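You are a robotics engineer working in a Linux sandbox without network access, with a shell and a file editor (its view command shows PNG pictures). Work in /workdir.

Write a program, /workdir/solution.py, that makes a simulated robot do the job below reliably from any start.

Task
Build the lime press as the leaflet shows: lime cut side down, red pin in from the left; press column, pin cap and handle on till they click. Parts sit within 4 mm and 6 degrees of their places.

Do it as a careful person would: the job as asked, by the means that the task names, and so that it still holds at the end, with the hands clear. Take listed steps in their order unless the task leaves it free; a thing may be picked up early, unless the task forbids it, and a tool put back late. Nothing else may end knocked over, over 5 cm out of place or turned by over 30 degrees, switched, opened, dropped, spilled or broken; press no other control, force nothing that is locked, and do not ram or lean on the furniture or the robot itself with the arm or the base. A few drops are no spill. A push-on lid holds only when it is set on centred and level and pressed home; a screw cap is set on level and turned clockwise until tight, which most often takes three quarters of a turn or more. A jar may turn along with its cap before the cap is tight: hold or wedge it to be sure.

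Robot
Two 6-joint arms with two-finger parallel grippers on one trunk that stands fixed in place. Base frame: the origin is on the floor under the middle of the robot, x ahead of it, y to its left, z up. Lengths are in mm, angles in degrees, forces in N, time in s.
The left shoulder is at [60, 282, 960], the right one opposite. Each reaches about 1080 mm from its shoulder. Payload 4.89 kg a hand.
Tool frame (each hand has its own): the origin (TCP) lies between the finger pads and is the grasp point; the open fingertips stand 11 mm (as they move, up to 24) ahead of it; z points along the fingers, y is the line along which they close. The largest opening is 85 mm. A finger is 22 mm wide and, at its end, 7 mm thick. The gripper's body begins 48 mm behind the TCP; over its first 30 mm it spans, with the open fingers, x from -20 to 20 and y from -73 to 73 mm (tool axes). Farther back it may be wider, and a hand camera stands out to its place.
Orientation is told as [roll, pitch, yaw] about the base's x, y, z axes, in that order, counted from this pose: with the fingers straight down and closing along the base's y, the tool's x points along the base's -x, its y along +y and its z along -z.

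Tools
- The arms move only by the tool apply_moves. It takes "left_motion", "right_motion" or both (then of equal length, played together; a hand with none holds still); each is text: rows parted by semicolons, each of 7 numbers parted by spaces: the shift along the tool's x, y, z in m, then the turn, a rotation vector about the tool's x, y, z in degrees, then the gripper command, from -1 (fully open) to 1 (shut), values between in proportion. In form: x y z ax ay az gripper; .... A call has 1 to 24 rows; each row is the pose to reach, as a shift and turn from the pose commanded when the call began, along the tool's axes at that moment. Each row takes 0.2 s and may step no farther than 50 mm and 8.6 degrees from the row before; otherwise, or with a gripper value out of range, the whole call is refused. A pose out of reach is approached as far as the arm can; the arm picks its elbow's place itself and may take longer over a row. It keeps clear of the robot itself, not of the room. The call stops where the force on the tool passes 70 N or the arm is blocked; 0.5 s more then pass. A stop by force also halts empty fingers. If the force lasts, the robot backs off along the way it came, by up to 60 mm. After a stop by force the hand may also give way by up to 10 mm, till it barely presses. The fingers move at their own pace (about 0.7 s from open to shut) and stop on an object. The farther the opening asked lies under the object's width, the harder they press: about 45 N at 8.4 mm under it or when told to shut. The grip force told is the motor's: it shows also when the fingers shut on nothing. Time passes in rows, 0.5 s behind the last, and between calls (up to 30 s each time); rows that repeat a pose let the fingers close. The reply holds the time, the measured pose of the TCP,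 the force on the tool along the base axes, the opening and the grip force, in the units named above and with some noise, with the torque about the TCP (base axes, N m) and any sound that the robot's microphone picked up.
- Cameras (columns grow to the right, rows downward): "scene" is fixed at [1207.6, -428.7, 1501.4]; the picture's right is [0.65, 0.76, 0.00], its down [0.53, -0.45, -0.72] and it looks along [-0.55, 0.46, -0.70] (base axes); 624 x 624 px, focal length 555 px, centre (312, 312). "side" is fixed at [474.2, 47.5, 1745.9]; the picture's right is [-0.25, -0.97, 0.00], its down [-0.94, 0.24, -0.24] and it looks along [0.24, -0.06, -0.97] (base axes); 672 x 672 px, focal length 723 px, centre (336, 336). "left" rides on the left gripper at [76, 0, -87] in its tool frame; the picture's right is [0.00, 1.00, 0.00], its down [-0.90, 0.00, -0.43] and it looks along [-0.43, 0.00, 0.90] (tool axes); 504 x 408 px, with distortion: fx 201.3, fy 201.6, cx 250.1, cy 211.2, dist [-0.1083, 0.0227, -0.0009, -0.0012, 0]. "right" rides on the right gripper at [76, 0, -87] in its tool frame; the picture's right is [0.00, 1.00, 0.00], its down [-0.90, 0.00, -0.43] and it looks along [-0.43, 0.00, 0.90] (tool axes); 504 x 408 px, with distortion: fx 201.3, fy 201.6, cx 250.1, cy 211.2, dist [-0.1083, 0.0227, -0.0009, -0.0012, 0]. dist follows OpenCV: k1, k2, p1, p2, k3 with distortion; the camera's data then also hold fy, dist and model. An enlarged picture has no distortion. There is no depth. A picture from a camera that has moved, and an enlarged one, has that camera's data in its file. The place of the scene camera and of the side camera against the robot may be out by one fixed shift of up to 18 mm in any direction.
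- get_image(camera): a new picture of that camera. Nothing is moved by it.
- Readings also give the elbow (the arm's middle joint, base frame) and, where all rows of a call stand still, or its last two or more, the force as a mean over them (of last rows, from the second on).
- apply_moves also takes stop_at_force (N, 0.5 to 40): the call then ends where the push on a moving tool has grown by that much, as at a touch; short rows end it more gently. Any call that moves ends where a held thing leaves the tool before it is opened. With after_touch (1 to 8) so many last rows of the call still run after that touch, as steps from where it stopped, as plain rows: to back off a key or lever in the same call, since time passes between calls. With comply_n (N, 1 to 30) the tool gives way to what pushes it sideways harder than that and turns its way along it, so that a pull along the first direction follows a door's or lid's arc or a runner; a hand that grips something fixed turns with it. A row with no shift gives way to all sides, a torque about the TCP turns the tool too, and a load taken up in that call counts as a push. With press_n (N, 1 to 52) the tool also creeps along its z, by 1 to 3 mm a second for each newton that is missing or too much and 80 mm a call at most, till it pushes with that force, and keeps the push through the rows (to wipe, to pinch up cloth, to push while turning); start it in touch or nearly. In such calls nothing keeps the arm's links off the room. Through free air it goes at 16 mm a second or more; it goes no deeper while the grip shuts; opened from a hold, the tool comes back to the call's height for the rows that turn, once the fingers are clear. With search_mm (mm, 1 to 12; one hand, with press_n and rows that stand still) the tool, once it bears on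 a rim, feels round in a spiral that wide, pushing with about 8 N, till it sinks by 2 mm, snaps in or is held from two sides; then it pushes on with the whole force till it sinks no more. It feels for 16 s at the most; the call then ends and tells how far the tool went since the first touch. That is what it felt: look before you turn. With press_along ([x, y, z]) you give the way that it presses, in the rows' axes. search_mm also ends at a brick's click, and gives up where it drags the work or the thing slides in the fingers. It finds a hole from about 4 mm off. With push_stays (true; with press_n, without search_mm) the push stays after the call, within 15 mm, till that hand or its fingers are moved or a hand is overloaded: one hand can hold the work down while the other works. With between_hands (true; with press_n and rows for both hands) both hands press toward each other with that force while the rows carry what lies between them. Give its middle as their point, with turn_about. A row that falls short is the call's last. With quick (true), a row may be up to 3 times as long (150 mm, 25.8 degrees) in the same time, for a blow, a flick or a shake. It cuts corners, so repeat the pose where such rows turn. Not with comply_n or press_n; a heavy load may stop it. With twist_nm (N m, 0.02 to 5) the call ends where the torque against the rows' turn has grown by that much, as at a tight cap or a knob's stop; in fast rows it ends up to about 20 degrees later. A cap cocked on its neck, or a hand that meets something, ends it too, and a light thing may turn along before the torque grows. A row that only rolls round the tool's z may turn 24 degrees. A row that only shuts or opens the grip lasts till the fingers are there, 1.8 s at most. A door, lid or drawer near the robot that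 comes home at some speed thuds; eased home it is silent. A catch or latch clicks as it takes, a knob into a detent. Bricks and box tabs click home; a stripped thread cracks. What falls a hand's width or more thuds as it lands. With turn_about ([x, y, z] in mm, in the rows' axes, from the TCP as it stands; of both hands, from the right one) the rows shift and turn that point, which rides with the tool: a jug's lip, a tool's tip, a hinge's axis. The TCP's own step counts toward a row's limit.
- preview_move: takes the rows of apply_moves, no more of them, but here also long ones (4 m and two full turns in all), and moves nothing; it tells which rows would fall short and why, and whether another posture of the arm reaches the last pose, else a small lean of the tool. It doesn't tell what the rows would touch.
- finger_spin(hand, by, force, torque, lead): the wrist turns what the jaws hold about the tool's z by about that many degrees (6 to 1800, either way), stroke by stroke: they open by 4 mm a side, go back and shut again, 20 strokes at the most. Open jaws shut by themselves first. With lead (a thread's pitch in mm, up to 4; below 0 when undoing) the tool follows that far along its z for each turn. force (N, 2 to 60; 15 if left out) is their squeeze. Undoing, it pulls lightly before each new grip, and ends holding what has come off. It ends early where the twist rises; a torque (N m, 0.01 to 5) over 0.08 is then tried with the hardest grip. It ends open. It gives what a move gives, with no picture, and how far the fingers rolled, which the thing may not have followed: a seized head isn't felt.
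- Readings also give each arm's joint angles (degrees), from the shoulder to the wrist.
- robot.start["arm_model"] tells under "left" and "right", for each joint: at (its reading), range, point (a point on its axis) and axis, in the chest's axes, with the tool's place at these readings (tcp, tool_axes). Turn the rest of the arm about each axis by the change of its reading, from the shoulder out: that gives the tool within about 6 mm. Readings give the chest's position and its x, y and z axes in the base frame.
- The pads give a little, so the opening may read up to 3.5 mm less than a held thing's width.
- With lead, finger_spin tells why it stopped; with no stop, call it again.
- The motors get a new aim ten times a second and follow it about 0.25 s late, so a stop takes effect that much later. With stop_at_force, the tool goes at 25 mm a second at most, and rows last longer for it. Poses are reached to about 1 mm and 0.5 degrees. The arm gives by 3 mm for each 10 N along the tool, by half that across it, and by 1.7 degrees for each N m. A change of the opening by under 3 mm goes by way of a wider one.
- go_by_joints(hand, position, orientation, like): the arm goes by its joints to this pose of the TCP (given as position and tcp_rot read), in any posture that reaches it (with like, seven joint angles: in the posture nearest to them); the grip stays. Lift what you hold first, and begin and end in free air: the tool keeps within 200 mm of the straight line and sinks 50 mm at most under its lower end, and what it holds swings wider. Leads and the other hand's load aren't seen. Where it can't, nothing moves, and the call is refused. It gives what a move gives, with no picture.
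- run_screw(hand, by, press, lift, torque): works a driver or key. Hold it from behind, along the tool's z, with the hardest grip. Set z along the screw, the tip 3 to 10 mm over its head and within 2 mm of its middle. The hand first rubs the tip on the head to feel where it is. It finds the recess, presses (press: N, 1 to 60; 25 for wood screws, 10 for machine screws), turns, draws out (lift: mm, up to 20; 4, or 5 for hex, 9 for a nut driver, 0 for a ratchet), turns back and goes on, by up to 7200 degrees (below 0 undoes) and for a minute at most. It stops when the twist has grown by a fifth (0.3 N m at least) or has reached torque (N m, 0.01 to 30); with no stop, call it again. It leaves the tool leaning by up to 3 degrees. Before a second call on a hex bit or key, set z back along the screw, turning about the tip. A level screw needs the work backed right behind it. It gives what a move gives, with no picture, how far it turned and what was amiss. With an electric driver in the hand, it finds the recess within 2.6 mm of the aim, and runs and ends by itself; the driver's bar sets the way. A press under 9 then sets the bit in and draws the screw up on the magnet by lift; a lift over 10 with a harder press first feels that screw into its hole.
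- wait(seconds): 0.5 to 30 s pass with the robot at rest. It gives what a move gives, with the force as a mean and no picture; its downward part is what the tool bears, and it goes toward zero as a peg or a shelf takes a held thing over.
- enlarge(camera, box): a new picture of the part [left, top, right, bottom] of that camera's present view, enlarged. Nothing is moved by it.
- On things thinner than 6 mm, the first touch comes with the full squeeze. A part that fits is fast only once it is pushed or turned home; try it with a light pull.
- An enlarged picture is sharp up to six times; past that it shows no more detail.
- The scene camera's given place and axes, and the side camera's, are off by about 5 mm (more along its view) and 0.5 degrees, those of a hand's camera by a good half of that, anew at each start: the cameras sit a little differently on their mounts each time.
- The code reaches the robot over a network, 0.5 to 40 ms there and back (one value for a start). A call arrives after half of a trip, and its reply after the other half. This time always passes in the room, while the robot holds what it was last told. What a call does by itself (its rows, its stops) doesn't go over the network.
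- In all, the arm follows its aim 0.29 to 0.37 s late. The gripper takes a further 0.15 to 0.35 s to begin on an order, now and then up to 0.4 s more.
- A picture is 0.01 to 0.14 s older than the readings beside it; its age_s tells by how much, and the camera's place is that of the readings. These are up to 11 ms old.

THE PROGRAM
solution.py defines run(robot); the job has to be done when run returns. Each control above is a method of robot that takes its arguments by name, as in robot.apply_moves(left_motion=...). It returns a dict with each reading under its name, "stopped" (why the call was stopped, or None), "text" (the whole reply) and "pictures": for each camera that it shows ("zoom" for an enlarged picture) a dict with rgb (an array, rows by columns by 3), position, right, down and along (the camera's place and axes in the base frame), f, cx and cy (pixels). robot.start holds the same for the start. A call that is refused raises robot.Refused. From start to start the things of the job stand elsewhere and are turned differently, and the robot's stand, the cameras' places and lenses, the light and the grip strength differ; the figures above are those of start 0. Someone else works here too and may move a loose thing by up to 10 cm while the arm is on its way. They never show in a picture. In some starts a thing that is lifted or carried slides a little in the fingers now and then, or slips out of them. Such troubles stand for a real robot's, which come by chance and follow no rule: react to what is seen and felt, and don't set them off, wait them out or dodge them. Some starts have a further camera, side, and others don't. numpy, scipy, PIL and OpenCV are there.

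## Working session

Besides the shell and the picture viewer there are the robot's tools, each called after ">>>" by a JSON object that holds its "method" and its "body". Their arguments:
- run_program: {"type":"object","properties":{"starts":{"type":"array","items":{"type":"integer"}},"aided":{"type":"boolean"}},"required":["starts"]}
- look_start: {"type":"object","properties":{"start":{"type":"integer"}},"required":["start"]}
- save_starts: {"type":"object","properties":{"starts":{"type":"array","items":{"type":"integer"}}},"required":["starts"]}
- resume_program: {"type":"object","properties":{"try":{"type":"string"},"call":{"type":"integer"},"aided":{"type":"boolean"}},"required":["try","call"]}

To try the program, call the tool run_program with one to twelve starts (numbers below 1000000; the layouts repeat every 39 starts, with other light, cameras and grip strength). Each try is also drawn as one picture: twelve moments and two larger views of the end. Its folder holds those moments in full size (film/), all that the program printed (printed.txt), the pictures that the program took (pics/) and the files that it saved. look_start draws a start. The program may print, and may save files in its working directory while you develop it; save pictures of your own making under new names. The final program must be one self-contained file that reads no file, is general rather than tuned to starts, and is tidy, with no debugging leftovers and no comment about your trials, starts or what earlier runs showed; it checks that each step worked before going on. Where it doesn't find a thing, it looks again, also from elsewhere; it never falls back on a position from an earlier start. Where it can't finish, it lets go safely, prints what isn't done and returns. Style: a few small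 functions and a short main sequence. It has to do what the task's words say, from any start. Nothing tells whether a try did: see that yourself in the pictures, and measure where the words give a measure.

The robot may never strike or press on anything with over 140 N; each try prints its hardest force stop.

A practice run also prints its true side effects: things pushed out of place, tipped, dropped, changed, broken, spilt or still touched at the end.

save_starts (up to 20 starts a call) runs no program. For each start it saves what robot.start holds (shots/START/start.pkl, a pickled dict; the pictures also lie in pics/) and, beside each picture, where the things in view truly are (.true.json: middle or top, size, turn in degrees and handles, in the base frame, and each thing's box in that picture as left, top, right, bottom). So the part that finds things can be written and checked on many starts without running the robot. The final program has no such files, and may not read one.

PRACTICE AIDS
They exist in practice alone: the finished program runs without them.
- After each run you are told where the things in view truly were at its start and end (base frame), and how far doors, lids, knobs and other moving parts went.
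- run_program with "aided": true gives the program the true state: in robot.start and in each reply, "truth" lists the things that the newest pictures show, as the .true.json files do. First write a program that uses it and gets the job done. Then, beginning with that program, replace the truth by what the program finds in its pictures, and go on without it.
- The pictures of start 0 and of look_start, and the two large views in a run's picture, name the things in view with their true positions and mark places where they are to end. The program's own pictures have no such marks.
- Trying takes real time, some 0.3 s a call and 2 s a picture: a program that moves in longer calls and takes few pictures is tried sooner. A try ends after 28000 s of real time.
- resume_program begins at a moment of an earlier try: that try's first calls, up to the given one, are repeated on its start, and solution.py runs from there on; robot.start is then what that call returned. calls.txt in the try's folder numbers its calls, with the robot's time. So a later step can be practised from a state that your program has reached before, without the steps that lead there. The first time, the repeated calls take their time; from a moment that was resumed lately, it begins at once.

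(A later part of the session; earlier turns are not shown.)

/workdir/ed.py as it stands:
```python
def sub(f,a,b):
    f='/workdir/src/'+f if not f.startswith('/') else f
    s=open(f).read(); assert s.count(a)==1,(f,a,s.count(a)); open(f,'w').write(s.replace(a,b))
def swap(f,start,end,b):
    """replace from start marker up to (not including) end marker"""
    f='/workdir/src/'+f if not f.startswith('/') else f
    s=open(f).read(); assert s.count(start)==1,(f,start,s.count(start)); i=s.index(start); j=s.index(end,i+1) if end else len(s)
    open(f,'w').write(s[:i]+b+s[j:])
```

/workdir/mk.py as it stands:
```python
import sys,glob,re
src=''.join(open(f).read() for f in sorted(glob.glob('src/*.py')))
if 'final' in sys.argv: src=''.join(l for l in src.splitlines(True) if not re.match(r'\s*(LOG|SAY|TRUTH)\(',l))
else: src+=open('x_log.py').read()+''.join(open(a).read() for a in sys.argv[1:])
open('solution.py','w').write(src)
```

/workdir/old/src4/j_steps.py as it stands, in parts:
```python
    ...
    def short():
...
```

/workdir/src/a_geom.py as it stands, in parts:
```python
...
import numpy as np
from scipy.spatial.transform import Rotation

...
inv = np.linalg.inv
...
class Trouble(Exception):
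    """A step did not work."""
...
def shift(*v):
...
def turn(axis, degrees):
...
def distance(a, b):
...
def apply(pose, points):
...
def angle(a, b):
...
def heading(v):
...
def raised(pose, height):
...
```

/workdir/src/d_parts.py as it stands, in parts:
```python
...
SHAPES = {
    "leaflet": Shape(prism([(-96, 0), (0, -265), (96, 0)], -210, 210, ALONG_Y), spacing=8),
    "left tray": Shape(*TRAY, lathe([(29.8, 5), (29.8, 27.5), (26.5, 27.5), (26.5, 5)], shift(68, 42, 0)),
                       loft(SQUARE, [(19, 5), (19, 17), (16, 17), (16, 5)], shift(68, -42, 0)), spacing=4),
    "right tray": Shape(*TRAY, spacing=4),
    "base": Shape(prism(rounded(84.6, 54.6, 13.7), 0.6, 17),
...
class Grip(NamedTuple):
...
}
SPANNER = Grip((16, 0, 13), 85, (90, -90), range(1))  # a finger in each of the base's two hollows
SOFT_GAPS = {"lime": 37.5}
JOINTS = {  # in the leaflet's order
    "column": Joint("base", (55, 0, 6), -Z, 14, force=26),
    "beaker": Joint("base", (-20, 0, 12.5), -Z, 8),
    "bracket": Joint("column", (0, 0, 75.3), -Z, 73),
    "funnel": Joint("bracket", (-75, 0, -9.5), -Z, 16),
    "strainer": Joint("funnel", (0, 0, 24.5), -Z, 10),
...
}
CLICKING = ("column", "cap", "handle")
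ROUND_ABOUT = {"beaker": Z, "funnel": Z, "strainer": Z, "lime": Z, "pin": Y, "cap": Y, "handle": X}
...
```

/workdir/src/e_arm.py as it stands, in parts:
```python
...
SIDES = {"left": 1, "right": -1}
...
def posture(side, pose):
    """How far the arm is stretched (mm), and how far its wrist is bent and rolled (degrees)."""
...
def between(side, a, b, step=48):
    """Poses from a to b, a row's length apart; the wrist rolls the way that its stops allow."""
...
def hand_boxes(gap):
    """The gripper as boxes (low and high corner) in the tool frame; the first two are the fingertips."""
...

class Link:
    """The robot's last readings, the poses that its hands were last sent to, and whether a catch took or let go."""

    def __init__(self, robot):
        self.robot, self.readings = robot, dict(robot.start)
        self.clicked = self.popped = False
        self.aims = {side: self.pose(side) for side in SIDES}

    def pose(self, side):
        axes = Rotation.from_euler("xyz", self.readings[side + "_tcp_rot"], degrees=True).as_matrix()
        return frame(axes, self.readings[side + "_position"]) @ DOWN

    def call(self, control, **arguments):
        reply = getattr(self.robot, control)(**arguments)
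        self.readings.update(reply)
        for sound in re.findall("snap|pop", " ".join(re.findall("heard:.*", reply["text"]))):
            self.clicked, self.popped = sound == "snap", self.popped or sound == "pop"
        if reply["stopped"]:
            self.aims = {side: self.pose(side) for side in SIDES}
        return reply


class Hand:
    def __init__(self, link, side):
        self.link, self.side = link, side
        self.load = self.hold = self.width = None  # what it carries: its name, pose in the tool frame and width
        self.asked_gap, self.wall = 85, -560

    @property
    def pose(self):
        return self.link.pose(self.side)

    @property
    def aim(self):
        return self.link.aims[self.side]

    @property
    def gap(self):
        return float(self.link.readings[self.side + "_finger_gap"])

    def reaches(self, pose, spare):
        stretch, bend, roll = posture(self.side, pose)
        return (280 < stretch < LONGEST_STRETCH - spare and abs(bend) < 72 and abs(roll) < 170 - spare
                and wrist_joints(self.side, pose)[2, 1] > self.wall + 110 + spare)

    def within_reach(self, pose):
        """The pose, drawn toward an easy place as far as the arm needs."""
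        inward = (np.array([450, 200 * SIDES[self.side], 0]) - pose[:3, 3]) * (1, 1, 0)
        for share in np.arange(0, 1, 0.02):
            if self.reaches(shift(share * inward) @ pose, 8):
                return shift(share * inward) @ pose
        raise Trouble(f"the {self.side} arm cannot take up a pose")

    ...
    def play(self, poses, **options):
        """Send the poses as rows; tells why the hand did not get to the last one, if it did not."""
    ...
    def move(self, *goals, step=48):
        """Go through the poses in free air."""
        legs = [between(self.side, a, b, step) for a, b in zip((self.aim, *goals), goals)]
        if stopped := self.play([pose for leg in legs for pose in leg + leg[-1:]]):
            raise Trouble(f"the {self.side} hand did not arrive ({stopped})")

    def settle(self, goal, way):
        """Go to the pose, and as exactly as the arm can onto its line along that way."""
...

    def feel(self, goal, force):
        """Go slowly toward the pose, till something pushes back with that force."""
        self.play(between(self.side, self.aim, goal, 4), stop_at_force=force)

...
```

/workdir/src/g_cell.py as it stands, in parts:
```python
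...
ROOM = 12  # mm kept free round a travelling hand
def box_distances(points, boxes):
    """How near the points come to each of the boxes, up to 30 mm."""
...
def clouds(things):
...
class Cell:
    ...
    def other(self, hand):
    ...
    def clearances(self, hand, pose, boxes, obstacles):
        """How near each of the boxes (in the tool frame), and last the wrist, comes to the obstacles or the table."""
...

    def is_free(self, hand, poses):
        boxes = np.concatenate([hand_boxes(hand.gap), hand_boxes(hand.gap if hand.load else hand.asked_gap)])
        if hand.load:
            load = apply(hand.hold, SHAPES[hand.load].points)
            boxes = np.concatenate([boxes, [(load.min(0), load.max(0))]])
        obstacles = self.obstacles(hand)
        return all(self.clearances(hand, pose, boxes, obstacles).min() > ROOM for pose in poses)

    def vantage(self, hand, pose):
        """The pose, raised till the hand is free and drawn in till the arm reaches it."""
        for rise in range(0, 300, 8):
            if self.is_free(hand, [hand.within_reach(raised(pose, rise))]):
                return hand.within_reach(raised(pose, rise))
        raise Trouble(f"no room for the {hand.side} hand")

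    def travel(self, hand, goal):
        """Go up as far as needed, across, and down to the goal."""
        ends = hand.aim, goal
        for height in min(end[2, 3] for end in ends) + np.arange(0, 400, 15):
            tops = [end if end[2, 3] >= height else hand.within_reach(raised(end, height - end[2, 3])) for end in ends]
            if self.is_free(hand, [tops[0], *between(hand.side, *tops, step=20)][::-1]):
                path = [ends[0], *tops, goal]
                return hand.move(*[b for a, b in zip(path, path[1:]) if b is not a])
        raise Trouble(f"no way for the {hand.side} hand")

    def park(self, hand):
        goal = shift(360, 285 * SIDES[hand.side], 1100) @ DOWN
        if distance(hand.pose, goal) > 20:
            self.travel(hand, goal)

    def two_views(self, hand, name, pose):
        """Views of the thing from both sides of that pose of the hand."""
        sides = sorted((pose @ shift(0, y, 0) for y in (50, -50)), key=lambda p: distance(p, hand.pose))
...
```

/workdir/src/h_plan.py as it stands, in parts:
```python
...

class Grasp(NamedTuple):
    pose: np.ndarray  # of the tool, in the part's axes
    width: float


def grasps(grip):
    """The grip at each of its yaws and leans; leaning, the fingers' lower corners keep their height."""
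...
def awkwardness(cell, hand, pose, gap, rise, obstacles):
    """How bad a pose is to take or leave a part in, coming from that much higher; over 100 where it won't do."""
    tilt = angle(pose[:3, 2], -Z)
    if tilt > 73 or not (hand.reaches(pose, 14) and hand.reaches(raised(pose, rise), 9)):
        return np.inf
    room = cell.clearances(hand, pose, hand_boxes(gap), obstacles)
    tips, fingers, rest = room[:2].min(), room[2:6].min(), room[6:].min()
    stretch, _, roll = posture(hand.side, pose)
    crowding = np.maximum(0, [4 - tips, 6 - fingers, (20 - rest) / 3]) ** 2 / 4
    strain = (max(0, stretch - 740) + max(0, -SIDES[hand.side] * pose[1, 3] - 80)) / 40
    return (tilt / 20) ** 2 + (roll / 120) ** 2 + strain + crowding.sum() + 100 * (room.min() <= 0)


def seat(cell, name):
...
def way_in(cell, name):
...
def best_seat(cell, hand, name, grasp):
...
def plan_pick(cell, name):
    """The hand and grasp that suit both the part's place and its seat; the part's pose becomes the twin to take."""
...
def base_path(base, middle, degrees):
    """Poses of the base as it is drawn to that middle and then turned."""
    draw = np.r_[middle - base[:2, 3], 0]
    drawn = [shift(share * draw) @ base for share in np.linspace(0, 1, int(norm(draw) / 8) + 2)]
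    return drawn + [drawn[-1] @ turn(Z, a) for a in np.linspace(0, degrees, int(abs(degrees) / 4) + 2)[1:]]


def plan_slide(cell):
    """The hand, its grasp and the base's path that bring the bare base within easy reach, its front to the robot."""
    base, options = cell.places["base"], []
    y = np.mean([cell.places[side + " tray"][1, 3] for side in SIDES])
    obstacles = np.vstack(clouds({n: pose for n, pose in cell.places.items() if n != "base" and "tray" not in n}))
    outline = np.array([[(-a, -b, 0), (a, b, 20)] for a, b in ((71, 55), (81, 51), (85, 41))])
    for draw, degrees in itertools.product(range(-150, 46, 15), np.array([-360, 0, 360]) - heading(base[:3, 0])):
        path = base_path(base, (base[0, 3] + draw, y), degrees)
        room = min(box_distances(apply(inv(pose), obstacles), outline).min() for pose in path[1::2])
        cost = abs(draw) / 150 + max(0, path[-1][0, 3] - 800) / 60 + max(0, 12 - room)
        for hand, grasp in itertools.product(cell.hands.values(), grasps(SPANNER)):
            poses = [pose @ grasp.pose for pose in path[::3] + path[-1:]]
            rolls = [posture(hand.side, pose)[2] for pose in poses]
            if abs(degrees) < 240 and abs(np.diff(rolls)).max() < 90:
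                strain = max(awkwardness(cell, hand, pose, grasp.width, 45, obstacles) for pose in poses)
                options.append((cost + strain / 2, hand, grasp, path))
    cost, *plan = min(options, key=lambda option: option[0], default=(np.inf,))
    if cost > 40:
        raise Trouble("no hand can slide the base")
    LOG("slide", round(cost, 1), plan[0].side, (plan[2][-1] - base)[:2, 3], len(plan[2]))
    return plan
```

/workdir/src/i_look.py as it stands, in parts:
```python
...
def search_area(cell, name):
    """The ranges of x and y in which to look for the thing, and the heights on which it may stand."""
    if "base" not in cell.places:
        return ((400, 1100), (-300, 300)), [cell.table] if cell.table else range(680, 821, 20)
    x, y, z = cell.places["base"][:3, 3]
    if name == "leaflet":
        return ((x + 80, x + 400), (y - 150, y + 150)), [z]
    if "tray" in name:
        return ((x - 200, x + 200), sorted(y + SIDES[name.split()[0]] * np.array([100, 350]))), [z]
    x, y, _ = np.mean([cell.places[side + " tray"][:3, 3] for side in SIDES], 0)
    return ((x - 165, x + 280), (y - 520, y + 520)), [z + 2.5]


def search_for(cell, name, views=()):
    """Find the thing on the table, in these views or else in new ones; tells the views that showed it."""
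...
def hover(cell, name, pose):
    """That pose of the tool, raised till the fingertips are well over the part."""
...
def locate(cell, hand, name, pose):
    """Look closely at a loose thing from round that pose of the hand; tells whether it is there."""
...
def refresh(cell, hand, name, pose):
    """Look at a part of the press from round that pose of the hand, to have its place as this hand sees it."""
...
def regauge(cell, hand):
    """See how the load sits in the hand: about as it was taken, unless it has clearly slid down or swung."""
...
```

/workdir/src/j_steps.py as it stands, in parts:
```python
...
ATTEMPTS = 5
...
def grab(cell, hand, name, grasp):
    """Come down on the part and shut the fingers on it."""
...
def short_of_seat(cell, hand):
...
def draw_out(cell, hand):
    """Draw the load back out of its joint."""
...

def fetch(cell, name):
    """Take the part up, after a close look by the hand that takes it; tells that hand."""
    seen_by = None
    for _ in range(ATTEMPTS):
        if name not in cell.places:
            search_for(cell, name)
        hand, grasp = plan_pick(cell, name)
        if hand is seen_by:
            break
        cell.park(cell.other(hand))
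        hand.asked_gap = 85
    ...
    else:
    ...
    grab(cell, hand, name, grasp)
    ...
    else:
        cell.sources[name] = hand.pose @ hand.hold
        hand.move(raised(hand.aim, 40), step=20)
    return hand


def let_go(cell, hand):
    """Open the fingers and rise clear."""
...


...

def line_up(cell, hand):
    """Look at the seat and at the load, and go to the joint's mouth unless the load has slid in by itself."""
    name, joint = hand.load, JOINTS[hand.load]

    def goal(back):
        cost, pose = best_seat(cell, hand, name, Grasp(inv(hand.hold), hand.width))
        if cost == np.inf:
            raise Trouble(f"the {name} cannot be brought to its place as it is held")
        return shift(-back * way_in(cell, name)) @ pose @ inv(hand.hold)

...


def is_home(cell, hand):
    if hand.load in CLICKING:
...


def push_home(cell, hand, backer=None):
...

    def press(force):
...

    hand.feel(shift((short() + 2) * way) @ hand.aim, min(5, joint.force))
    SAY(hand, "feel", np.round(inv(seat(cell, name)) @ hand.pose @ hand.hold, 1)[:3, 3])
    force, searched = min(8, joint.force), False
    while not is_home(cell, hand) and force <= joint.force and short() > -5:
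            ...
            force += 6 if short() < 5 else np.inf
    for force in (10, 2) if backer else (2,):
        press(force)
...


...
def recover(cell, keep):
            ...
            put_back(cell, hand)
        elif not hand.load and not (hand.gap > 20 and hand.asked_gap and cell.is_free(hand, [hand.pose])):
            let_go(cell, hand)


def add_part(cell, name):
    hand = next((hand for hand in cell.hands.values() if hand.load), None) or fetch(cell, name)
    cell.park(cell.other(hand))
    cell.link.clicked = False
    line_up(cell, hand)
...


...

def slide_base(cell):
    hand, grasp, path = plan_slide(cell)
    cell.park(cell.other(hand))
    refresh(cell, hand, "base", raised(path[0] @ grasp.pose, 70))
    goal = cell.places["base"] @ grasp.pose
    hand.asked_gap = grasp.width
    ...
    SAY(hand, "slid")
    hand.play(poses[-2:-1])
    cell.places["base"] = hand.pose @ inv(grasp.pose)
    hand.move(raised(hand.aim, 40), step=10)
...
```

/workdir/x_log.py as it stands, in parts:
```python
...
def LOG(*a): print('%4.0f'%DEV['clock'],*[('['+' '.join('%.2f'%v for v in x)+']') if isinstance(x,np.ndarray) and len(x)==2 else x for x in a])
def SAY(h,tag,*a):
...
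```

```bash
cd /workdir && cat > /tmp/p.py <<'EOF'
from ed import *
sub('d_parts.py','SPANNER = Grip((16, 0, 13), 85, (90, -90), range(1))  # a finger in each of the base\'s two hollows\n',
'''SPANNER = Grip((16, 0, 13), 85, (90, -90), range(1))  # turns the base: an open finger in each of its hollows
HOOK = Grip((-20, 0, 13), 30, (0,), range(0, 41, 10))  # draws the base: both fingers in its round hollow
''')
swap('g_cell.py','    def is_free(','    def vantage(','''    def blocked(self, hand, poses):
        """For each pose, whether the hand or its load would come too near to anything there."""
        boxes = np.concatenate([hand_boxes(hand.gap), hand_boxes(hand.gap if hand.load else hand.asked_gap)])
        if hand.load:
            load = apply(hand.hold, SHAPES[hand.load].points)
            boxes = np.concatenate([boxes, [(load.min(0), load.max(0))]])
        obstacles = self.obstacles(hand)
        return np.array([self.clearances(hand, pose, boxes, obstacles).min() < ROOM for pose in poses])

''')
sub('g_cell.py','if self.is_free(hand, [hand.within_reach(raised(pose, rise))]):','if not self.blocked(hand, [hand.within_reach(raised(pose, rise))]):')
swap('g_cell.py','    def travel(','    def park(','''    def travel(self, hand, goal):
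        """Go to the goal, rising over what stands in the way; a load is carried slowly and no higher than needed."""
        line = [hand.aim, *between(hand.side, hand.aim, goal, 24 if hand.load else 46)]
        heights = np.array([pose[2, 3] for pose in line])
        if hand.load:
            heights[1:-1] = heights.min()
        for _ in range(40):
            heights = np.minimum(np.maximum.accumulate(heights), np.maximum.accumulate(heights[::-1])[::-1])
            path = [hand.within_reach(raised(pose, height - pose[2, 3]), 4) for pose, height in zip(line, heights)]
            blocked = self.blocked(hand, path)
            if not blocked.any():
                tops = [raised(pose, top - pose[2, 3]) for pose, top in zip(path, maximum_filter1d(heights, 3))]
                return hand.move(*[hand.within_reach(pose, 4) for pose in tops[:1] + tops + tops[-1:]], goal)
            heights += 10 * blocked
        raise Trouble(f"no way for the {hand.side} hand")

''')
sub('a_geom.py','from scipy.spatial','from scipy.ndimage import maximum_filter1d\nfrom scipy.spatial')
sub('e_arm.py','def within_reach(self, pose):','def within_reach(self, pose, spare=8):')
sub('e_arm.py','@ pose, 8):','@ pose, spare):')
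sub('e_arm.py','[pose for leg in legs for pose in leg + leg[-1:]]','[pose for leg in legs for pose in leg] + [goals[-1]]')
sub('e_arm.py','''    def feel(self, goal, force):
        """Go slowly toward the pose, till something pushes back with that force."""
        self.play(between(self.side, self.aim, goal, 4), stop_at_force=force)''','''    def feel(self, goal, force, step=4):
        """Go slowly toward the pose, till something pushes back with that force."""
        self.play(between(self.side, self.aim, goal, step), stop_at_force=force)''')
sub('j_steps.py','and cell.is_free(hand, [hand.pose])','and not cell.blocked(hand, [hand.pose])')
sub('j_steps.py','hand.move(raised(hand.aim, 40), step=20)\n    return hand','hand.move(raised(hand.aim, 25), step=10)\n    return hand')
# planning: soft reach limit
sub('h_plan.py','(hand.reaches(pose, 14) and hand.reaches(raised(pose, rise), 9))','(hand.reaches(pose, spare + 3) and hand.reaches(raised(pose, rise), spare))')
sub('h_plan.py','''    tilt = angle(pose[:3, 2], -Z)
''','''    tilt, spare = angle(pose[:3, 2], -Z), 1 if hand.load else 6
''')
sub('h_plan.py','''    strain = (max(0, stretch - 740) + max(0, -SIDES[hand.side] * pose[1, 3] - 80)) / 40
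''','''    strain = (max(0, stretch - 740) / 28) ** 2 + max(0, -SIDES[hand.side] * pose[1, 3] - 80) / 40
''')
swap('h_plan.py','def plan_slide(',None,'''def plan_slide(cell):
    """The hand, its grasp and the base's path that bring the bare base within easy reach, its front to the robot."""
    base, options = cell.places["base"], []
    y, askew = np.mean([cell.places[side + " tray"][1, 3] for side in SIDES]), heading(base[:3, 0])
    obstacles = np.vstack(clouds({n: pose for n, pose in cell.places.items() if n != "base" and "tray" not in n}))
    outline = np.array([[(-a, -b, 0), (a, b, 20)] for a, b in ((71, 55), (81, 51), (85, 41))])
    ways = [(SPANNER, degrees) for degrees in np.array([-360, 0, 360]) - askew if abs(degrees) < 240]
    ways.append((HOOK._replace(yaws=[-askew]), 0))
    for draw, (grip, degrees) in itertools.product(range(-150, 46, 10), ways):
        path = base_path(base, (base[0, 3] + draw, y), degrees)
        room = min(box_distances(apply(inv(pose), obstacles), outline).min() for pose in path[1::2])
        cost = abs(draw) / 150 + max(0, path[-1][0, 3] - 800) / 20 + max(0, 12 - room)
        cost += 15 * (abs(heading(path[-1][:3, 0])) > 30)
        for hand, grasp in itertools.product(cell.hands.values(), grasps(grip)):
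            poses = [pose @ grasp.pose for pose in path[::4] + path[-1:]]
            if abs(np.diff([posture(hand.side, pose)[2] for pose in poses])).max() < 90:
                strain = max(awkwardness(cell, hand, pose, grasp.width, 30, obstacles) for pose in poses)
                options.append((cost + strain / 2, hand, grasp, path))
    cost, *plan = min(options, key=lambda option: option[0])
    if cost > 50:
        raise Trouble("no hand can slide the base")
    LOG("slide", round(cost, 1), plan[0].side, plan[1].width, (plan[2][-1] - base)[:2, 3], len(plan[2]))
    return plan
''')
swap('j_steps.py','def fetch(','def let_go(','''def at_seat(cell, hand, name, grasp, back):
    """The tool's pose that holds the part so far back from its seat."""
    cost, pose = best_seat(cell, hand, name, grasp)
    if cost == np.inf:
        raise Trouble(f"the {name} cannot be brought to its place as it is held")
    return shift(-back * way_in(cell, name)) @ pose @ grasp.pose


def look_at_seat(cell, hand, name, grasp):
    """Look at the part's seat with the hand turned as it will be there."""
    outlook = raised(at_seat(cell, hand, name, grasp, JOINTS[name].stroke), 20)
    behind_fingers = max(0, -(inv(outlook) @ seat(cell, name))[0, 3])
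    refresh(cell, hand, JOINTS[name].parent, outlook @ shift(-behind_fingers, 0, 0))


def fetch(cell, name):
    """Take the part up, after a close look at its seat and at it by the hand that takes it; tells that hand."""
    seen_by = None
    for _ in range(ATTEMPTS):
        if name not in cell.places:
            search_for(cell, name)
        hand, grasp = plan_pick(cell, name)
        if hand is seen_by:
            break
        cell.park(cell.other(hand))
        hand.asked_gap = 85
        look_at_seat(cell, hand, name, grasp)
        seen_by = locate(cell, hand, name, hover(cell, name, cell.places[name] @ grasp.pose)) and hand
    else:
        raise Trouble(f"the {name} could not be made out from close by")
    grab(cell, hand, name, grasp)
    hold = inv(hand.pose) @ cell.places.pop(name)
    hand.load, hand.hold, hand.width = name, shift(0, inv(grasp.pose)[1, 3] - hold[1, 3], 0) @ hold, grasp.width
    if distance(hand.pose @ hold, seat(cell, name)) < JOINTS[name].stroke:
        draw_out(cell, hand)
    else:
        cell.sources[name] = hand.pose @ hand.hold
        hand.move(raised(hand.aim, 25), step=10)
    return hand


''')
swap('j_steps.py','def line_up(','def is_home(','''def line_up(cell, hand):
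    """Take the load to its joint's mouth, unless it slides in by itself."""
    name, stroke = hand.load, JOINTS[hand.load].stroke
    cell.travel(hand, at_seat(cell, hand, name, hand.grasp, stroke + 10))
    regauge(cell, hand)
    hand.settle(at_seat(cell, hand, name, hand.grasp, min(stroke, short_of_seat(cell, hand))), way_in(cell, name))


''')
sub('j_steps.py','''    hand = next((hand for hand in cell.hands.values() if hand.load), None) or fetch(cell, name)
    cell.park(cell.other(hand))
''','''    if hand := next((hand for hand in cell.hands.values() if hand.load), None):
        cell.park(cell.other(hand))
        look_at_seat(cell, hand, name, hand.grasp)
    else:
        hand = fetch(cell, name)
''')
sub('j_steps.py','hand.feel(shift((short() + 2) * way) @ hand.aim, min(5, joint.force))','hand.feel(shift((short() + 2) * way) @ hand.aim, 4, step=1.5)')
swap('j_steps.py','    force, searched = min','    for force in (10, 2)','''    if short() > max(3 + joint.fall, joint.stroke - 7):
        press(4)
    if short() > max(3 + joint.fall, joint.stroke - 7):
        hand.press(way, 8, search_mm=3)
        SAY(hand, "search", np.round(inv(seat(cell, name)) @ hand.pose @ hand.hold, 1)[:3, 3])
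    force = min(8, joint.force)
    while not is_home(cell, hand) and force <= joint.force and short() > -5:
        before = short()
        press(force)
        if before - short() < 1.5:
            force += 6 if short() < 5 else np.inf
''')
sub('h_plan.py','''class Grasp(NamedTuple):
    pose: np.ndarray  # of the tool, in the part's axes
    width: float


''','')
sub('e_arm.py','class Link:','''class Grasp(NamedTuple):
    pose: np.ndarray  # of the tool, in the part's axes
    width: float


class Link:''')
sub('e_arm.py','''    def reaches(self''','''    @property
    def grasp(self):
        return Grasp(inv(self.hold), self.width)

    def reaches(self''')
sub('j_steps.py','''        slide_base(cell)
''','''        slide_base(cell)
''')
sub('i_look.py','''    return ((x - 165, x + 280), (y - 520, y + 520)), [z + 2.5]''','''    return ((x - 165, x + 280), (y - 520, y + 520)), [z + (5 if name in CRADLED else 2.5)]''')
sub('d_parts.py','CLICKING = ','CRADLED = ("lever", "pin", "cap", "handle")\nCLICKING = ')
EOF
PYTHONPATH=. python3 /tmp/p.py && python3 t9.py 3 4 5 8 12 22 27 33 && python3 mk.py
```

```text
 3  SLIDE r [-20.  -3.] 46 col r20/20   2+1  bea r30/30   4+2  bra l30/30   2+3  fun l40/40   7+4  str r10/10   0+0  lim r30/30   4+3  lev r10/10   0+2  pin l28/31   3+3  cap r28/31   3+3  han r 0/ 0   0+0  23s
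 4  SLIDE r [-100.   -2.] 15 col l40/40   5+4  bea r20/20   1+1  bra l20/20   1+1  fun l13/20   0+1  str r 0/ 0   0+0  lim r 0/ 0   0+1  lev r10/10   0+0  pin l28/28   3+3  cap r28/28   3+2  han r 0/ 0   0+0  19s
 5  SLIDE l [0. 0.] 3 col l20/20   1+3  bea r10/10   0+2  bra l20/20   1+3  fun l10/10   0+0  str r10/10   1+0  lim r10/10   0+1  lev r20/20   1+1  pin l28/28   3+2  cap r28/40   3+5  han r 0/ 0   0+0  20s
 8  SLIDE r [-50.   2.] 11 col r10/10   1+1  bea r20/20   1+1  bra l20/20   1+1  fun l11/40   1+4  str r10/10   0+0  lim r 0/ 0   0+1  lev r10/10   0+0  pin l28/28   3+3  cap r28/28   3+2  han r 0/ 0   0+0  22s
12  SLIDE r [-90. -11.] 14 col l20/20   1+1  bea r30/30   3+2  bra l20/20   1+1  fun l39/70   6+12 str r10/10   0+0  lim r 0/ 0   0+1  lev r10/10   0+0  pin l28/28   3+2  cap r28/28   3+2  han r 0/ 0   0+0  14s
22  SLIDE l [10.  2.] 46 col r 0/ 0   1+1  bea r20/20   1+1  bra l 0/ 0   0+1  fun l 0/ 0   0+0  str r 0/ 0   0+0  lim r 0/ 0   0+1  lev r 0/ 0   0+0  pin l28/28   3+2  cap r28/28   3+2  han r 0/ 0   0+0  36s
27  SLIDE r [-30.  -7.] 6 col r30/30   3+5  bea r20/20   1+1  bra r40/40  11+5  fun r20/20   1+1  str r20/20   1+1  lim r20/20   1+2  lev r30/30   2+3  pin l28/40   3+5  cap r28/40   3+7  han r10/10   0+0  19s
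33  SLIDE r [-50.   0.] 9 col l20/20   1+3  bea r30/30   5+2  bra l20/20   1+3  fun l29/60   6+9  str r 0/ 0   0+0  lim r 0/ 0   0+1  lev r10/10   0+0  pin l28/31   3+3  cap r28/28   3+2  han r 0/ 0   0+0  15s
```

```bash
cd /workdir && cat > /tmp/p.py <<'EOF'
from ed import *
sub('d_parts.py','''HOOK = Grip((-20, 0, 13), 30, (0,), range(0, 41, 10))  # draws the base: both fingers in its round hollow
''','''HOOK = Grip((-12, 0, 13), 0, (0,), range(20, 41, 10))  # draws it: shut fingers in its round hollow, from that middle
''')
sub('h_plan.py','''    ways = [(SPANNER, degrees) for degrees in np.array([-360, 0, 360]) - askew if abs(degrees) < 240]
    ways.append((HOOK._replace(yaws=[-askew]), 0))
    for draw, (grip, degrees) in''','''    hollow = shift(-20, 0, 0) @ turn(Z, -askew)
    ways = [(list(grasps(SPANNER)), degrees) for degrees in np.array([-360, 0, 360]) - askew if abs(degrees) < 240]
    ways.append(([Grasp(hollow @ pose, width) for pose, width in grasps(HOOK)], 0))
    for draw, (holds, degrees) in''')
sub('h_plan.py','itertools.product(cell.hands.values(), grasps(grip)):\n            poses','itertools.product(cell.hands.values(), holds):\n            poses')
sub('j_steps.py','''    hand, grasp, path = plan_slide(cell)
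''','''    hand, grasp, path = plan_slide(cell)
    if distance(path[0], path[-1]) < 15 and abs(heading(path[0][:3, 0])) < 30:
        return
''')
sub('j_steps.py','''    hand.play(poses[-2:-1])
''','''    hand.play([poses[-2]])
''')
sub('h_plan.py','''    return drawn + [drawn[-1] @ turn(Z, a) for a in np.linspace(0, degrees, int(abs(degrees) / 4) + 2)[1:]]''',
'''    return drawn + [drawn[-1] @ turn(Z, a) for a in np.linspace(0, degrees, int(abs(degrees) / 4) + 1)[1:]]''')
EOF
PYTHONPATH=. python3 /tmp/p.py && python3 t9.py 27 12 && python3 mk.py
```

```text
27  SLIDE r [-40.  -7.] 7 col r30/30   3+4  bea r20/20   1+1  bra r40/40  11+4  fun r20/20   1+1  str r20/20   1+1  lim r20/20   1+2  lev r20/20   1+4  pin l28/40   3+5  cap r28/40   3+6  han r10/10   0+0  17s
12  SLIDE r [-90. -11.] 13 col l20/20   1+1  bea r30/30   3+2  bra l20/20   1+1  fun l39/70   6+12 str r10/10   0+0  lim r 0/ 0   0+1  lev r10/10   0+0  pin l28/28   3+2  cap r28/28   3+2  han r 0/ 0   0+0  13s
```

>>> {"method": "run_program", "body": {"starts": [3,22,27,12,30,19,8,10], "aided": true}}

```text
start 3: the program ran to its end; ended at 385 s after 195 calls; force stops 0; side effects: none; picture: runs/034_start3/film.png
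truly, at the start (base frame, mm): press base middle [874.0, -32.0, 749.0], turned 75.0 degrees; juice beaker middle [1051.0, -295.0, 766.0], turned 129.0 degrees; ring bracket middle [814.0, 200.0, 762.0], turned -90.0 degrees; press funnel middle [1027.0, 51.0, 756.0], turned 102.0 degrees; press strainer middle [795.0, -399.0, 748.0], turned -95.0 degrees; key lime half middle [1034.0, -190.0, 751.0], turned 46.0 degrees; press lever middle [901.0, -175.0, 759.0], turned -90.0 degrees; pivot pin middle [802.0, 111.0, 756.0], turned 90.0 degrees; press column middle [738.0, 14.0, 812.0], turned -169.0 degrees; pin cap middle [774.0, -185.0, 756.0], turned 92.0 degrees; lever handle middle [802.0, -235.0, 757.0], turned -90.0 degrees; right press parts tray middle [862.0, -230.0, 748.0], turned -90.0 degrees
truly, at the end (base frame, mm): press base middle [909.0, -45.0, 749.0], turned 94.0 degrees; juice beaker middle [1051.0, -295.0, 766.0], turned 129.0 degrees; ring bracket middle [814.0, 200.0, 762.0], turned -90.0 degrees; press funnel middle [1027.0, 51.0, 756.0], turned 102.0 degrees; press strainer middle [795.0, -399.0, 748.0], turned -95.0 degrees; key lime half middle [1034.0, -190.0, 751.0], turned 46.0 degrees; press lever middle [901.0, -175.0, 759.0], turned -90.0 degrees; pivot pin middle [802.0, 111.0, 756.0], turned 90.0 degrees; press column middle [738.0, 14.0, 812.0], turned -169.0 degrees; pin cap middle [774.0, -185.0, 756.0], turned 92.0 degrees; lever handle middle [802.0, -235.0, 757.0], turned -90.0 degrees
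face front: the base did not turn all the way
face front: the base did not turn all the way
face front: the base was not where it had been
face front: the right hand did not arrive (out of reach)
face front: the base was not where it had been
Stopped: too many attempts. Not done: column, beaker, bracket, funnel, strainer, lime, lever, pin, cap, handle
clock 385 cpu 105

start 22: the program ran to its end; ended at 217 s after 101 calls; force stops 0; side effects: none; picture: runs/034_start22/film.png
truly, at the start (base frame, mm): press base middle [682.0, -37.0, 749.0], turned 81.0 degrees; juice beaker middle [830.0, -279.0, 766.0], turned -83.0 degrees; ring bracket middle [614.0, 200.0, 762.0], turned -90.0 degrees; press funnel middle [580.0, 295.0, 756.0], turned -98.0 degrees; press strainer middle [837.0, -176.0, 748.0], turned 60.0 degrees; key lime half middle [661.0, -409.0, 751.0], turned 133.0 degrees; press lever middle [701.0, -175.0, 759.0], turned -90.0 degrees; pivot pin middle [602.0, 111.0, 756.0], turned 90.0 degrees; press column middle [551.0, 0.0, 812.0], turned 168.0 degrees; pin cap middle [574.0, -185.0, 756.0], turned 92.0 degrees; lever handle middle [602.0, -235.0, 757.0], turned -90.0 degrees; left press parts tray middle [662.0, 160.0, 754.0], turned -90.0 degrees; right press parts tray middle [662.0, -230.0, 748.0], turned -90.0 degrees
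truly, at the end (base frame, mm): press base middle [749.0, -26.0, 749.0], turned 26.0 degrees; juice beaker middle [830.0, -279.0, 766.0], turned -83.0 degrees; ring bracket middle [617.0, 214.0, 762.0], turned -87.0 degrees; press funnel middle [580.0, 298.0, 756.0], turned -98.0 degrees; press strainer middle [837.0, -176.0, 748.0], turned 60.0 degrees; key lime half middle [661.0, -409.0, 751.0], turned 133.0 degrees; press lever middle [701.0, -175.0, 759.0], turned -90.0 degrees; pivot pin middle [611.0, 125.0, 756.0], turned 89.0 degrees; press column middle [551.0, 0.0, 812.0], turned 168.0 degrees; pin cap middle [574.0, -185.0, 756.0], turned 92.0 degrees; lever handle middle [602.0, -235.0, 757.0], turned -90.0 degrees
face front: the base did not turn all the way
Stopped: row 1 steps farther than a row can; nothing moved. Not done: column, beaker, bracket, funnel, strainer, lime, lever, pin, cap, handle
clock 217 cpu 61

start 27: the program ran to its end; ended at 614 s after 318 calls; force stops 0; side effects: none; picture: runs/034_start27/film.png
truly, at the start (base frame, mm): press base middle [963.0, -28.0, 749.0], turned -77.0 degrees; juice beaker middle [896.0, -379.0, 766.0], turned -1.0 degrees; ring bracket middle [814.0, 200.0, 762.0], turned -90.0 degrees; press funnel middle [801.0, 13.0, 756.0], turned 131.0 degrees; press strainer middle [741.0, -94.0, 748.0], turned 163.0 degrees; key lime half middle [932.0, -267.0, 756.0], turned 169.0 degrees; press lever middle [901.0, -175.0, 759.0], turned -90.0 degrees; pivot pin middle [802.0, 111.0, 756.0], turned 90.0 degrees; press column middle [884.0, 92.0, 817.0], turned 121.0 degrees; pin cap middle [774.0, -185.0, 756.0], turned 95.0 degrees; lever handle middle [802.0, -235.0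, 757.0], turned -90.0 degrees; right press parts tray middle [862.0, -230.0, 748.0], turned -90.0 degrees; left press parts tray middle [862.0, 160.0, 754.0], turned -90.0 degrees
truly, at the end (base frame, mm): press base middle [941.0, -33.0, 749.0], turned -77.0 degrees; juice beaker middle [922.0, -37.0, 778.0], turned 27.0 degrees; ring bracket middle [953.0, -30.0, 838.0], turned -77.0 degrees; press funnel middle [922.0, -36.0, 826.0], turned 143.0 degrees; press strainer middle [922.0, -35.0, 843.0], turned -140.0 degrees; key lime half middle [923.0, -36.0, 857.0], turned -163.0 degrees; press lever middle [940.0, -32.0, 873.0], turned -77.0 degrees; pivot pin middle [995.0, -18.0, 879.0], turned -160.0 degrees; press column middle [995.0, -20.0, 818.0], turned 103.0 degrees; pin cap middle [1001.0, -42.0, 879.0], turned 11.0 degrees; lever handle middle [864.0, -50.0, 875.0], turned -77.0 degrees
The press is built.
clock 614 cpu 98

start 12: the program ran to its end; ended at 652 s after 323 calls; force stops 0; side effects: none; picture: runs/034_start12/film.png
truly, at the start (base frame, mm): press base middle [889.0, -24.0, 749.0], turned -86.0 degrees; juice beaker middle [1041.0, -324.0, 766.0], turned 71.0 degrees; ring bracket middle [814.0, 200.0, 762.0], turned -90.0 degrees; press funnel middle [1024.0, 96.0, 757.0], turned -27.0 degrees; press strainer middle [941.0, -277.0, 753.0], turned 52.0 degrees; key lime half middle [845.0, -353.0, 751.0], turned 92.0 degrees; press lever middle [901.0, -175.0, 759.0], turned -90.0 degrees; pivot pin middle [802.0, 111.0, 756.0], turned 90.0 degrees; press column middle [903.0, 330.0, 812.0], turned 42.0 degrees; pin cap middle [774.0, -185.0, 756.0], turned 97.0 degrees; lever handle middle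 [802.0, -235.0, 757.0], turned -90.0 degrees; left press parts tray middle [862.0, 160.0, 754.0], turned -90.0 degrees; right press parts tray middle [862.0, -230.0, 748.0], turned -90.0 degrees
truly, at the end (base frame, mm): press base middle [810.0, -34.0, 749.0], turned -86.0 degrees; juice beaker middle [790.0, -36.0, 778.0], turned 90.0 degrees; ring bracket middle [822.0, -34.0, 838.0], turned -86.0 degrees; press funnel middle [790.0, -36.0, 826.0], turned -63.0 degrees; press strainer middle [790.0, -36.0, 843.0], turned 71.0 degrees; key lime half middle [791.0, -36.0, 857.0], turned -159.0 degrees; press lever middle [808.0, -35.0, 873.0], turned -86.0 degrees; pivot pin middle [865.0, -29.0, 878.0], turned -153.0 degrees; press column middle [865.0, -31.0, 818.0], turned 94.0 degrees; pin cap middle [867.0, -54.0, 878.0], turned 2.0 degrees; lever handle middle [731.0, -41.0, 875.0], turned -86.0 degrees
The press is built.
clock 652 cpu 99

start 30: the program ran to its end; ended at 981 s after 512 calls; force stops 0; side effects: none; picture: runs/034_start30/film.png
truly, at the start (base frame, mm): press base middle [559.0, -82.0, 749.0], turned 102.0 degrees; juice beaker middle [605.0, -464.0, 766.0], turned 20.0 degrees; ring bracket middle [608.0, 280.0, 757.0], turned 119.0 degrees; press funnel middle [769.0, 9.0, 757.0], turned -55.0 degrees; press strainer middle [785.0, -287.0, 748.0], turned 116.0 degrees; key lime half middle [643.0, -318.0, 756.0], turned -177.0 degrees; press lever middle [651.0, -225.0, 759.0], turned -90.0 degrees; pivot pin middle [552.0, 61.0, 756.0], turned 90.0 degrees; press column middle [615.0, 83.0, 817.0], turned 129.0 degrees; pin cap middle [524.0, -235.0, 756.0], turned 93.0 degrees; lever handle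 middle [552.0, -285.0, 757.0], turned -90.0 degrees; right press parts tray middle [612.0, -280.0, 748.0], turned -90.0 degrees; left press parts tray middle [612.0, 110.0, 754.0], turned -90.0 degrees
truly, at the end (base frame, mm): press base middle [577.0, -76.0, 749.0], turned -152.0 degrees; juice beaker middle [567.0, -58.0, 778.0], turned 18.0 degrees; ring bracket middle [583.0, -86.0, 838.0], turned -152.0 degrees; press funnel middle [568.0, -59.0, 826.0], turned -51.0 degrees; press strainer middle [568.0, -59.0, 843.0], turned 99.0 degrees; key lime half middle [568.0, -59.0, 857.0], turned 165.0 degrees; press lever middle [576.0, -75.0, 873.0], turned -152.0 degrees; pivot pin middle [605.0, -124.0, 879.0], turned 143.0 degrees; press column middle [603.0, -125.0, 818.0], turned 28.0 degrees; pin cap middle [583.0, -136.0, 879.0], turned -79.0 degrees; lever handle middle [539.0, -6.0, 875.0], turned -156.0 degrees; right press parts tray middle [615.0, -285.0, 748.0], turned -89.0 degrees
face front: the right hand did not arrive (stopped in row 3 (right hand): the held thing left the tool; the commanded pose is now the measured one)
add part: the base was not where it had been
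add part: the left hand did not arrive (stopped in row 14 (left hand): the held thing left the tool; the commanded pose is now the measured one)
add part: the right hand did not arrive (stopped in row 11 (right hand): the held thing left the tool; the commanded pose is now the measured one)
The press is built.
clock 981 cpu 170

start 19: the program ran to its end; ended at 357 s after 163 calls; force stops 0; side effects: none; picture: runs/034_start19/film.png
truly, at the start (base frame, mm): press base middle [851.0, 14.0, 749.0], turned 73.0 degrees; juice beaker middle [922.0, -243.0, 771.0], turned 88.0 degrees; ring bracket middle [814.0, 250.0, 762.0], turned -90.0 degrees; press funnel middle [1023.0, 283.0, 757.0], turned -153.0 degrees; press strainer middle [834.0, -376.0, 748.0], turned -127.0 degrees; key lime half middle [1014.0, -294.0, 751.0], turned 110.0 degrees; press lever middle [901.0, -125.0, 759.0], turned -90.0 degrees; pivot pin middle [802.0, 161.0, 756.0], turned 90.0 degrees; press column middle [787.0, 347.0, 812.0], turned 35.0 degrees; pin cap middle [774.0, -135.0, 756.0], turned 96.0 degrees; lever handle middle [802.0, -185.0, 757.0], turned -90.0 degrees; left press parts tray middle [862.0, 210.0, 754.0], turned -90.0 degrees; right press parts tray middle [862.0, -180.0, 748.0], turned -90.0 degrees
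truly, at the end (base frame, mm): press base middle [808.0, 22.0, 749.0], turned 33.0 degrees; juice beaker middle [922.0, -243.0, 771.0], turned 88.0 degrees; ring bracket middle [819.0, 261.0, 762.0], turned -92.0 degrees; press funnel middle [1023.0, 283.0, 757.0], turned -153.0 degrees; press strainer middle [834.0, -376.0, 748.0], turned -127.0 degrees; key lime half middle [1014.0, -294.0, 751.0], turned 110.0 degrees; press lever middle [901.0, -125.0, 759.0], turned -90.0 degrees; pivot pin middle [805.0, 173.0, 756.0], turned 72.0 degrees; press column middle [787.0, 347.0, 812.0], turned 35.0 degrees; pin cap middle [774.0, -135.0, 756.0], turned 96.0 degrees; lever handle middle [802.0, -185.0, 757.0], turned -90.0 degrees
face front: the base was not where it had been
face front: the base did not turn all the way
face front: the base did not turn all the way
face front: the base did not turn all the way
face front: the base did not turn all the way
Stopped: too many attempts. Not done: column, beaker, bracket, funnel, strainer, lime, lever, pin, cap, handle
clock 357 cpu 89

start 8: the program ran to its end; ended at 743 s after 452 calls; force stops 0; side effects: none; picture: runs/034_start8/film.png
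truly, at the start (base frame, mm): press base middle [849.0, -37.0, 749.0], turned -98.0 degrees; juice beaker middle [619.0, -380.0, 766.0], turned -52.0 degrees; ring bracket middle [714.0, 200.0, 762.0], turned -90.0 degrees; press funnel middle [918.0, 184.0, 757.0], turned -74.0 degrees; press strainer middle [920.0, -154.0, 748.0], turned 89.0 degrees; key lime half middle [715.0, -289.0, 756.0], turned 40.0 degrees; press lever middle [801.0, -175.0, 759.0], turned -90.0 degrees; pivot pin middle [702.0, 111.0, 756.0], turned 90.0 degrees; press column middle [668.0, -58.0, 812.0], turned 56.0 degrees; pin cap middle [674.0, -185.0, 756.0], turned 90.0 degrees; lever handle middle [702.0, -235.0, 757.0], turned -90.0 degrees; left press parts tray middle [762.0, 160.0, 754.0], turned -90.0 degrees; right press parts tray middle [762.0, -230.0, 748.0], turned -90.0 degrees
truly, at the end (base frame, mm): press base middle [821.0, -38.0, 749.0], turned -97.0 degrees; juice beaker middle [801.0, -35.0, 778.0], turned -29.0 degrees; ring bracket middle [833.0, -38.0, 838.0], turned -98.0 degrees; press funnel middle [801.0, -33.0, 827.0], turned -92.0 degrees; press strainer middle [933.0, -138.0, 766.0], turned 126.0 degrees; key lime half middle [715.0, -289.0, 756.0], turned 40.0 degrees; press lever middle [801.0, -175.0, 759.0], turned -90.0 degrees; pivot pin middle [702.0, 111.0, 756.0], turned 90.0 degrees; press column middle [876.0, -44.0, 818.0], turned 83.0 degrees; pin cap middle [674.0, -185.0, 756.0], turned 90.0 degrees; lever handle middle [702.0, -235.0, 757.0], turned -90.0 degrees
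add part: the fingers missed the strainer
add part: the strainer is nowhere to be seen
add part: the strainer is nowhere to be seen
add part: the strainer is nowhere to be seen
add part: the strainer is nowhere to be seen
Stopped: too many attempts. Not done: strainer, lime, lever, pin, cap, handle
clock 743 cpu 118

start 10: the program ran to its end; ended at 642 s after 312 calls; force stops 0; side effects: none; picture: runs/034_start10/film.png
truly, at the start (base frame, mm): press base middle [794.0, 15.0, 749.0], turned -99.0 degrees; juice beaker middle [836.0, -241.0, 771.0], turned -173.0 degrees; ring bracket middle [814.0, 250.0, 762.0], turned -90.0 degrees; press funnel middle [883.0, 343.0, 757.0], turned 166.0 degrees; press strainer middle [1016.0, -298.0, 748.0], turned -82.0 degrees; key lime half middle [822.0, -364.0, 751.0], turned 16.0 degrees; press lever middle [901.0, -125.0, 759.0], turned -90.0 degrees; pivot pin middle [802.0, 161.0, 756.0], turned 90.0 degrees; press column middle [847.0, 166.0, 817.0], turned -178.0 degrees; pin cap middle [774.0, -135.0, 756.0], turned 90.0 degrees; lever handle middle [802.0, -185.0, 757.0], turned -90.0 degrees; right press parts tray middle [862.0, -180.0, 748.0], turned -90.0 degrees; left press parts tray middle [862.0, 210.0, 754.0], turned -90.0 degrees
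truly, at the end (base frame, mm): press base middle [794.0, 15.0, 749.0], turned -99.0 degrees; juice beaker middle [774.0, 18.0, 778.0], turned -153.0 degrees; ring bracket middle [805.0, 13.0, 838.0], turned -99.0 degrees; press funnel middle [774.0, 18.0, 826.0], turned 59.0 degrees; press strainer middle [774.0, 18.0, 843.0], turned -61.0 degrees; key lime half middle [774.0, 18.0, 857.0], turned 66.0 degrees; press lever middle [792.0, 15.0, 873.0], turned -99.0 degrees; pivot pin middle [849.0, 8.0, 878.0], turned 171.0 degrees; press column middle [848.0, 6.0, 818.0], turned -99.0 degrees; pin cap middle [845.0, -17.0, 878.0], turned -9.0 degrees; lever handle middle [715.0, 28.0, 875.0], turned -99.0 degrees
The press is built.
clock 642 cpu 100
```

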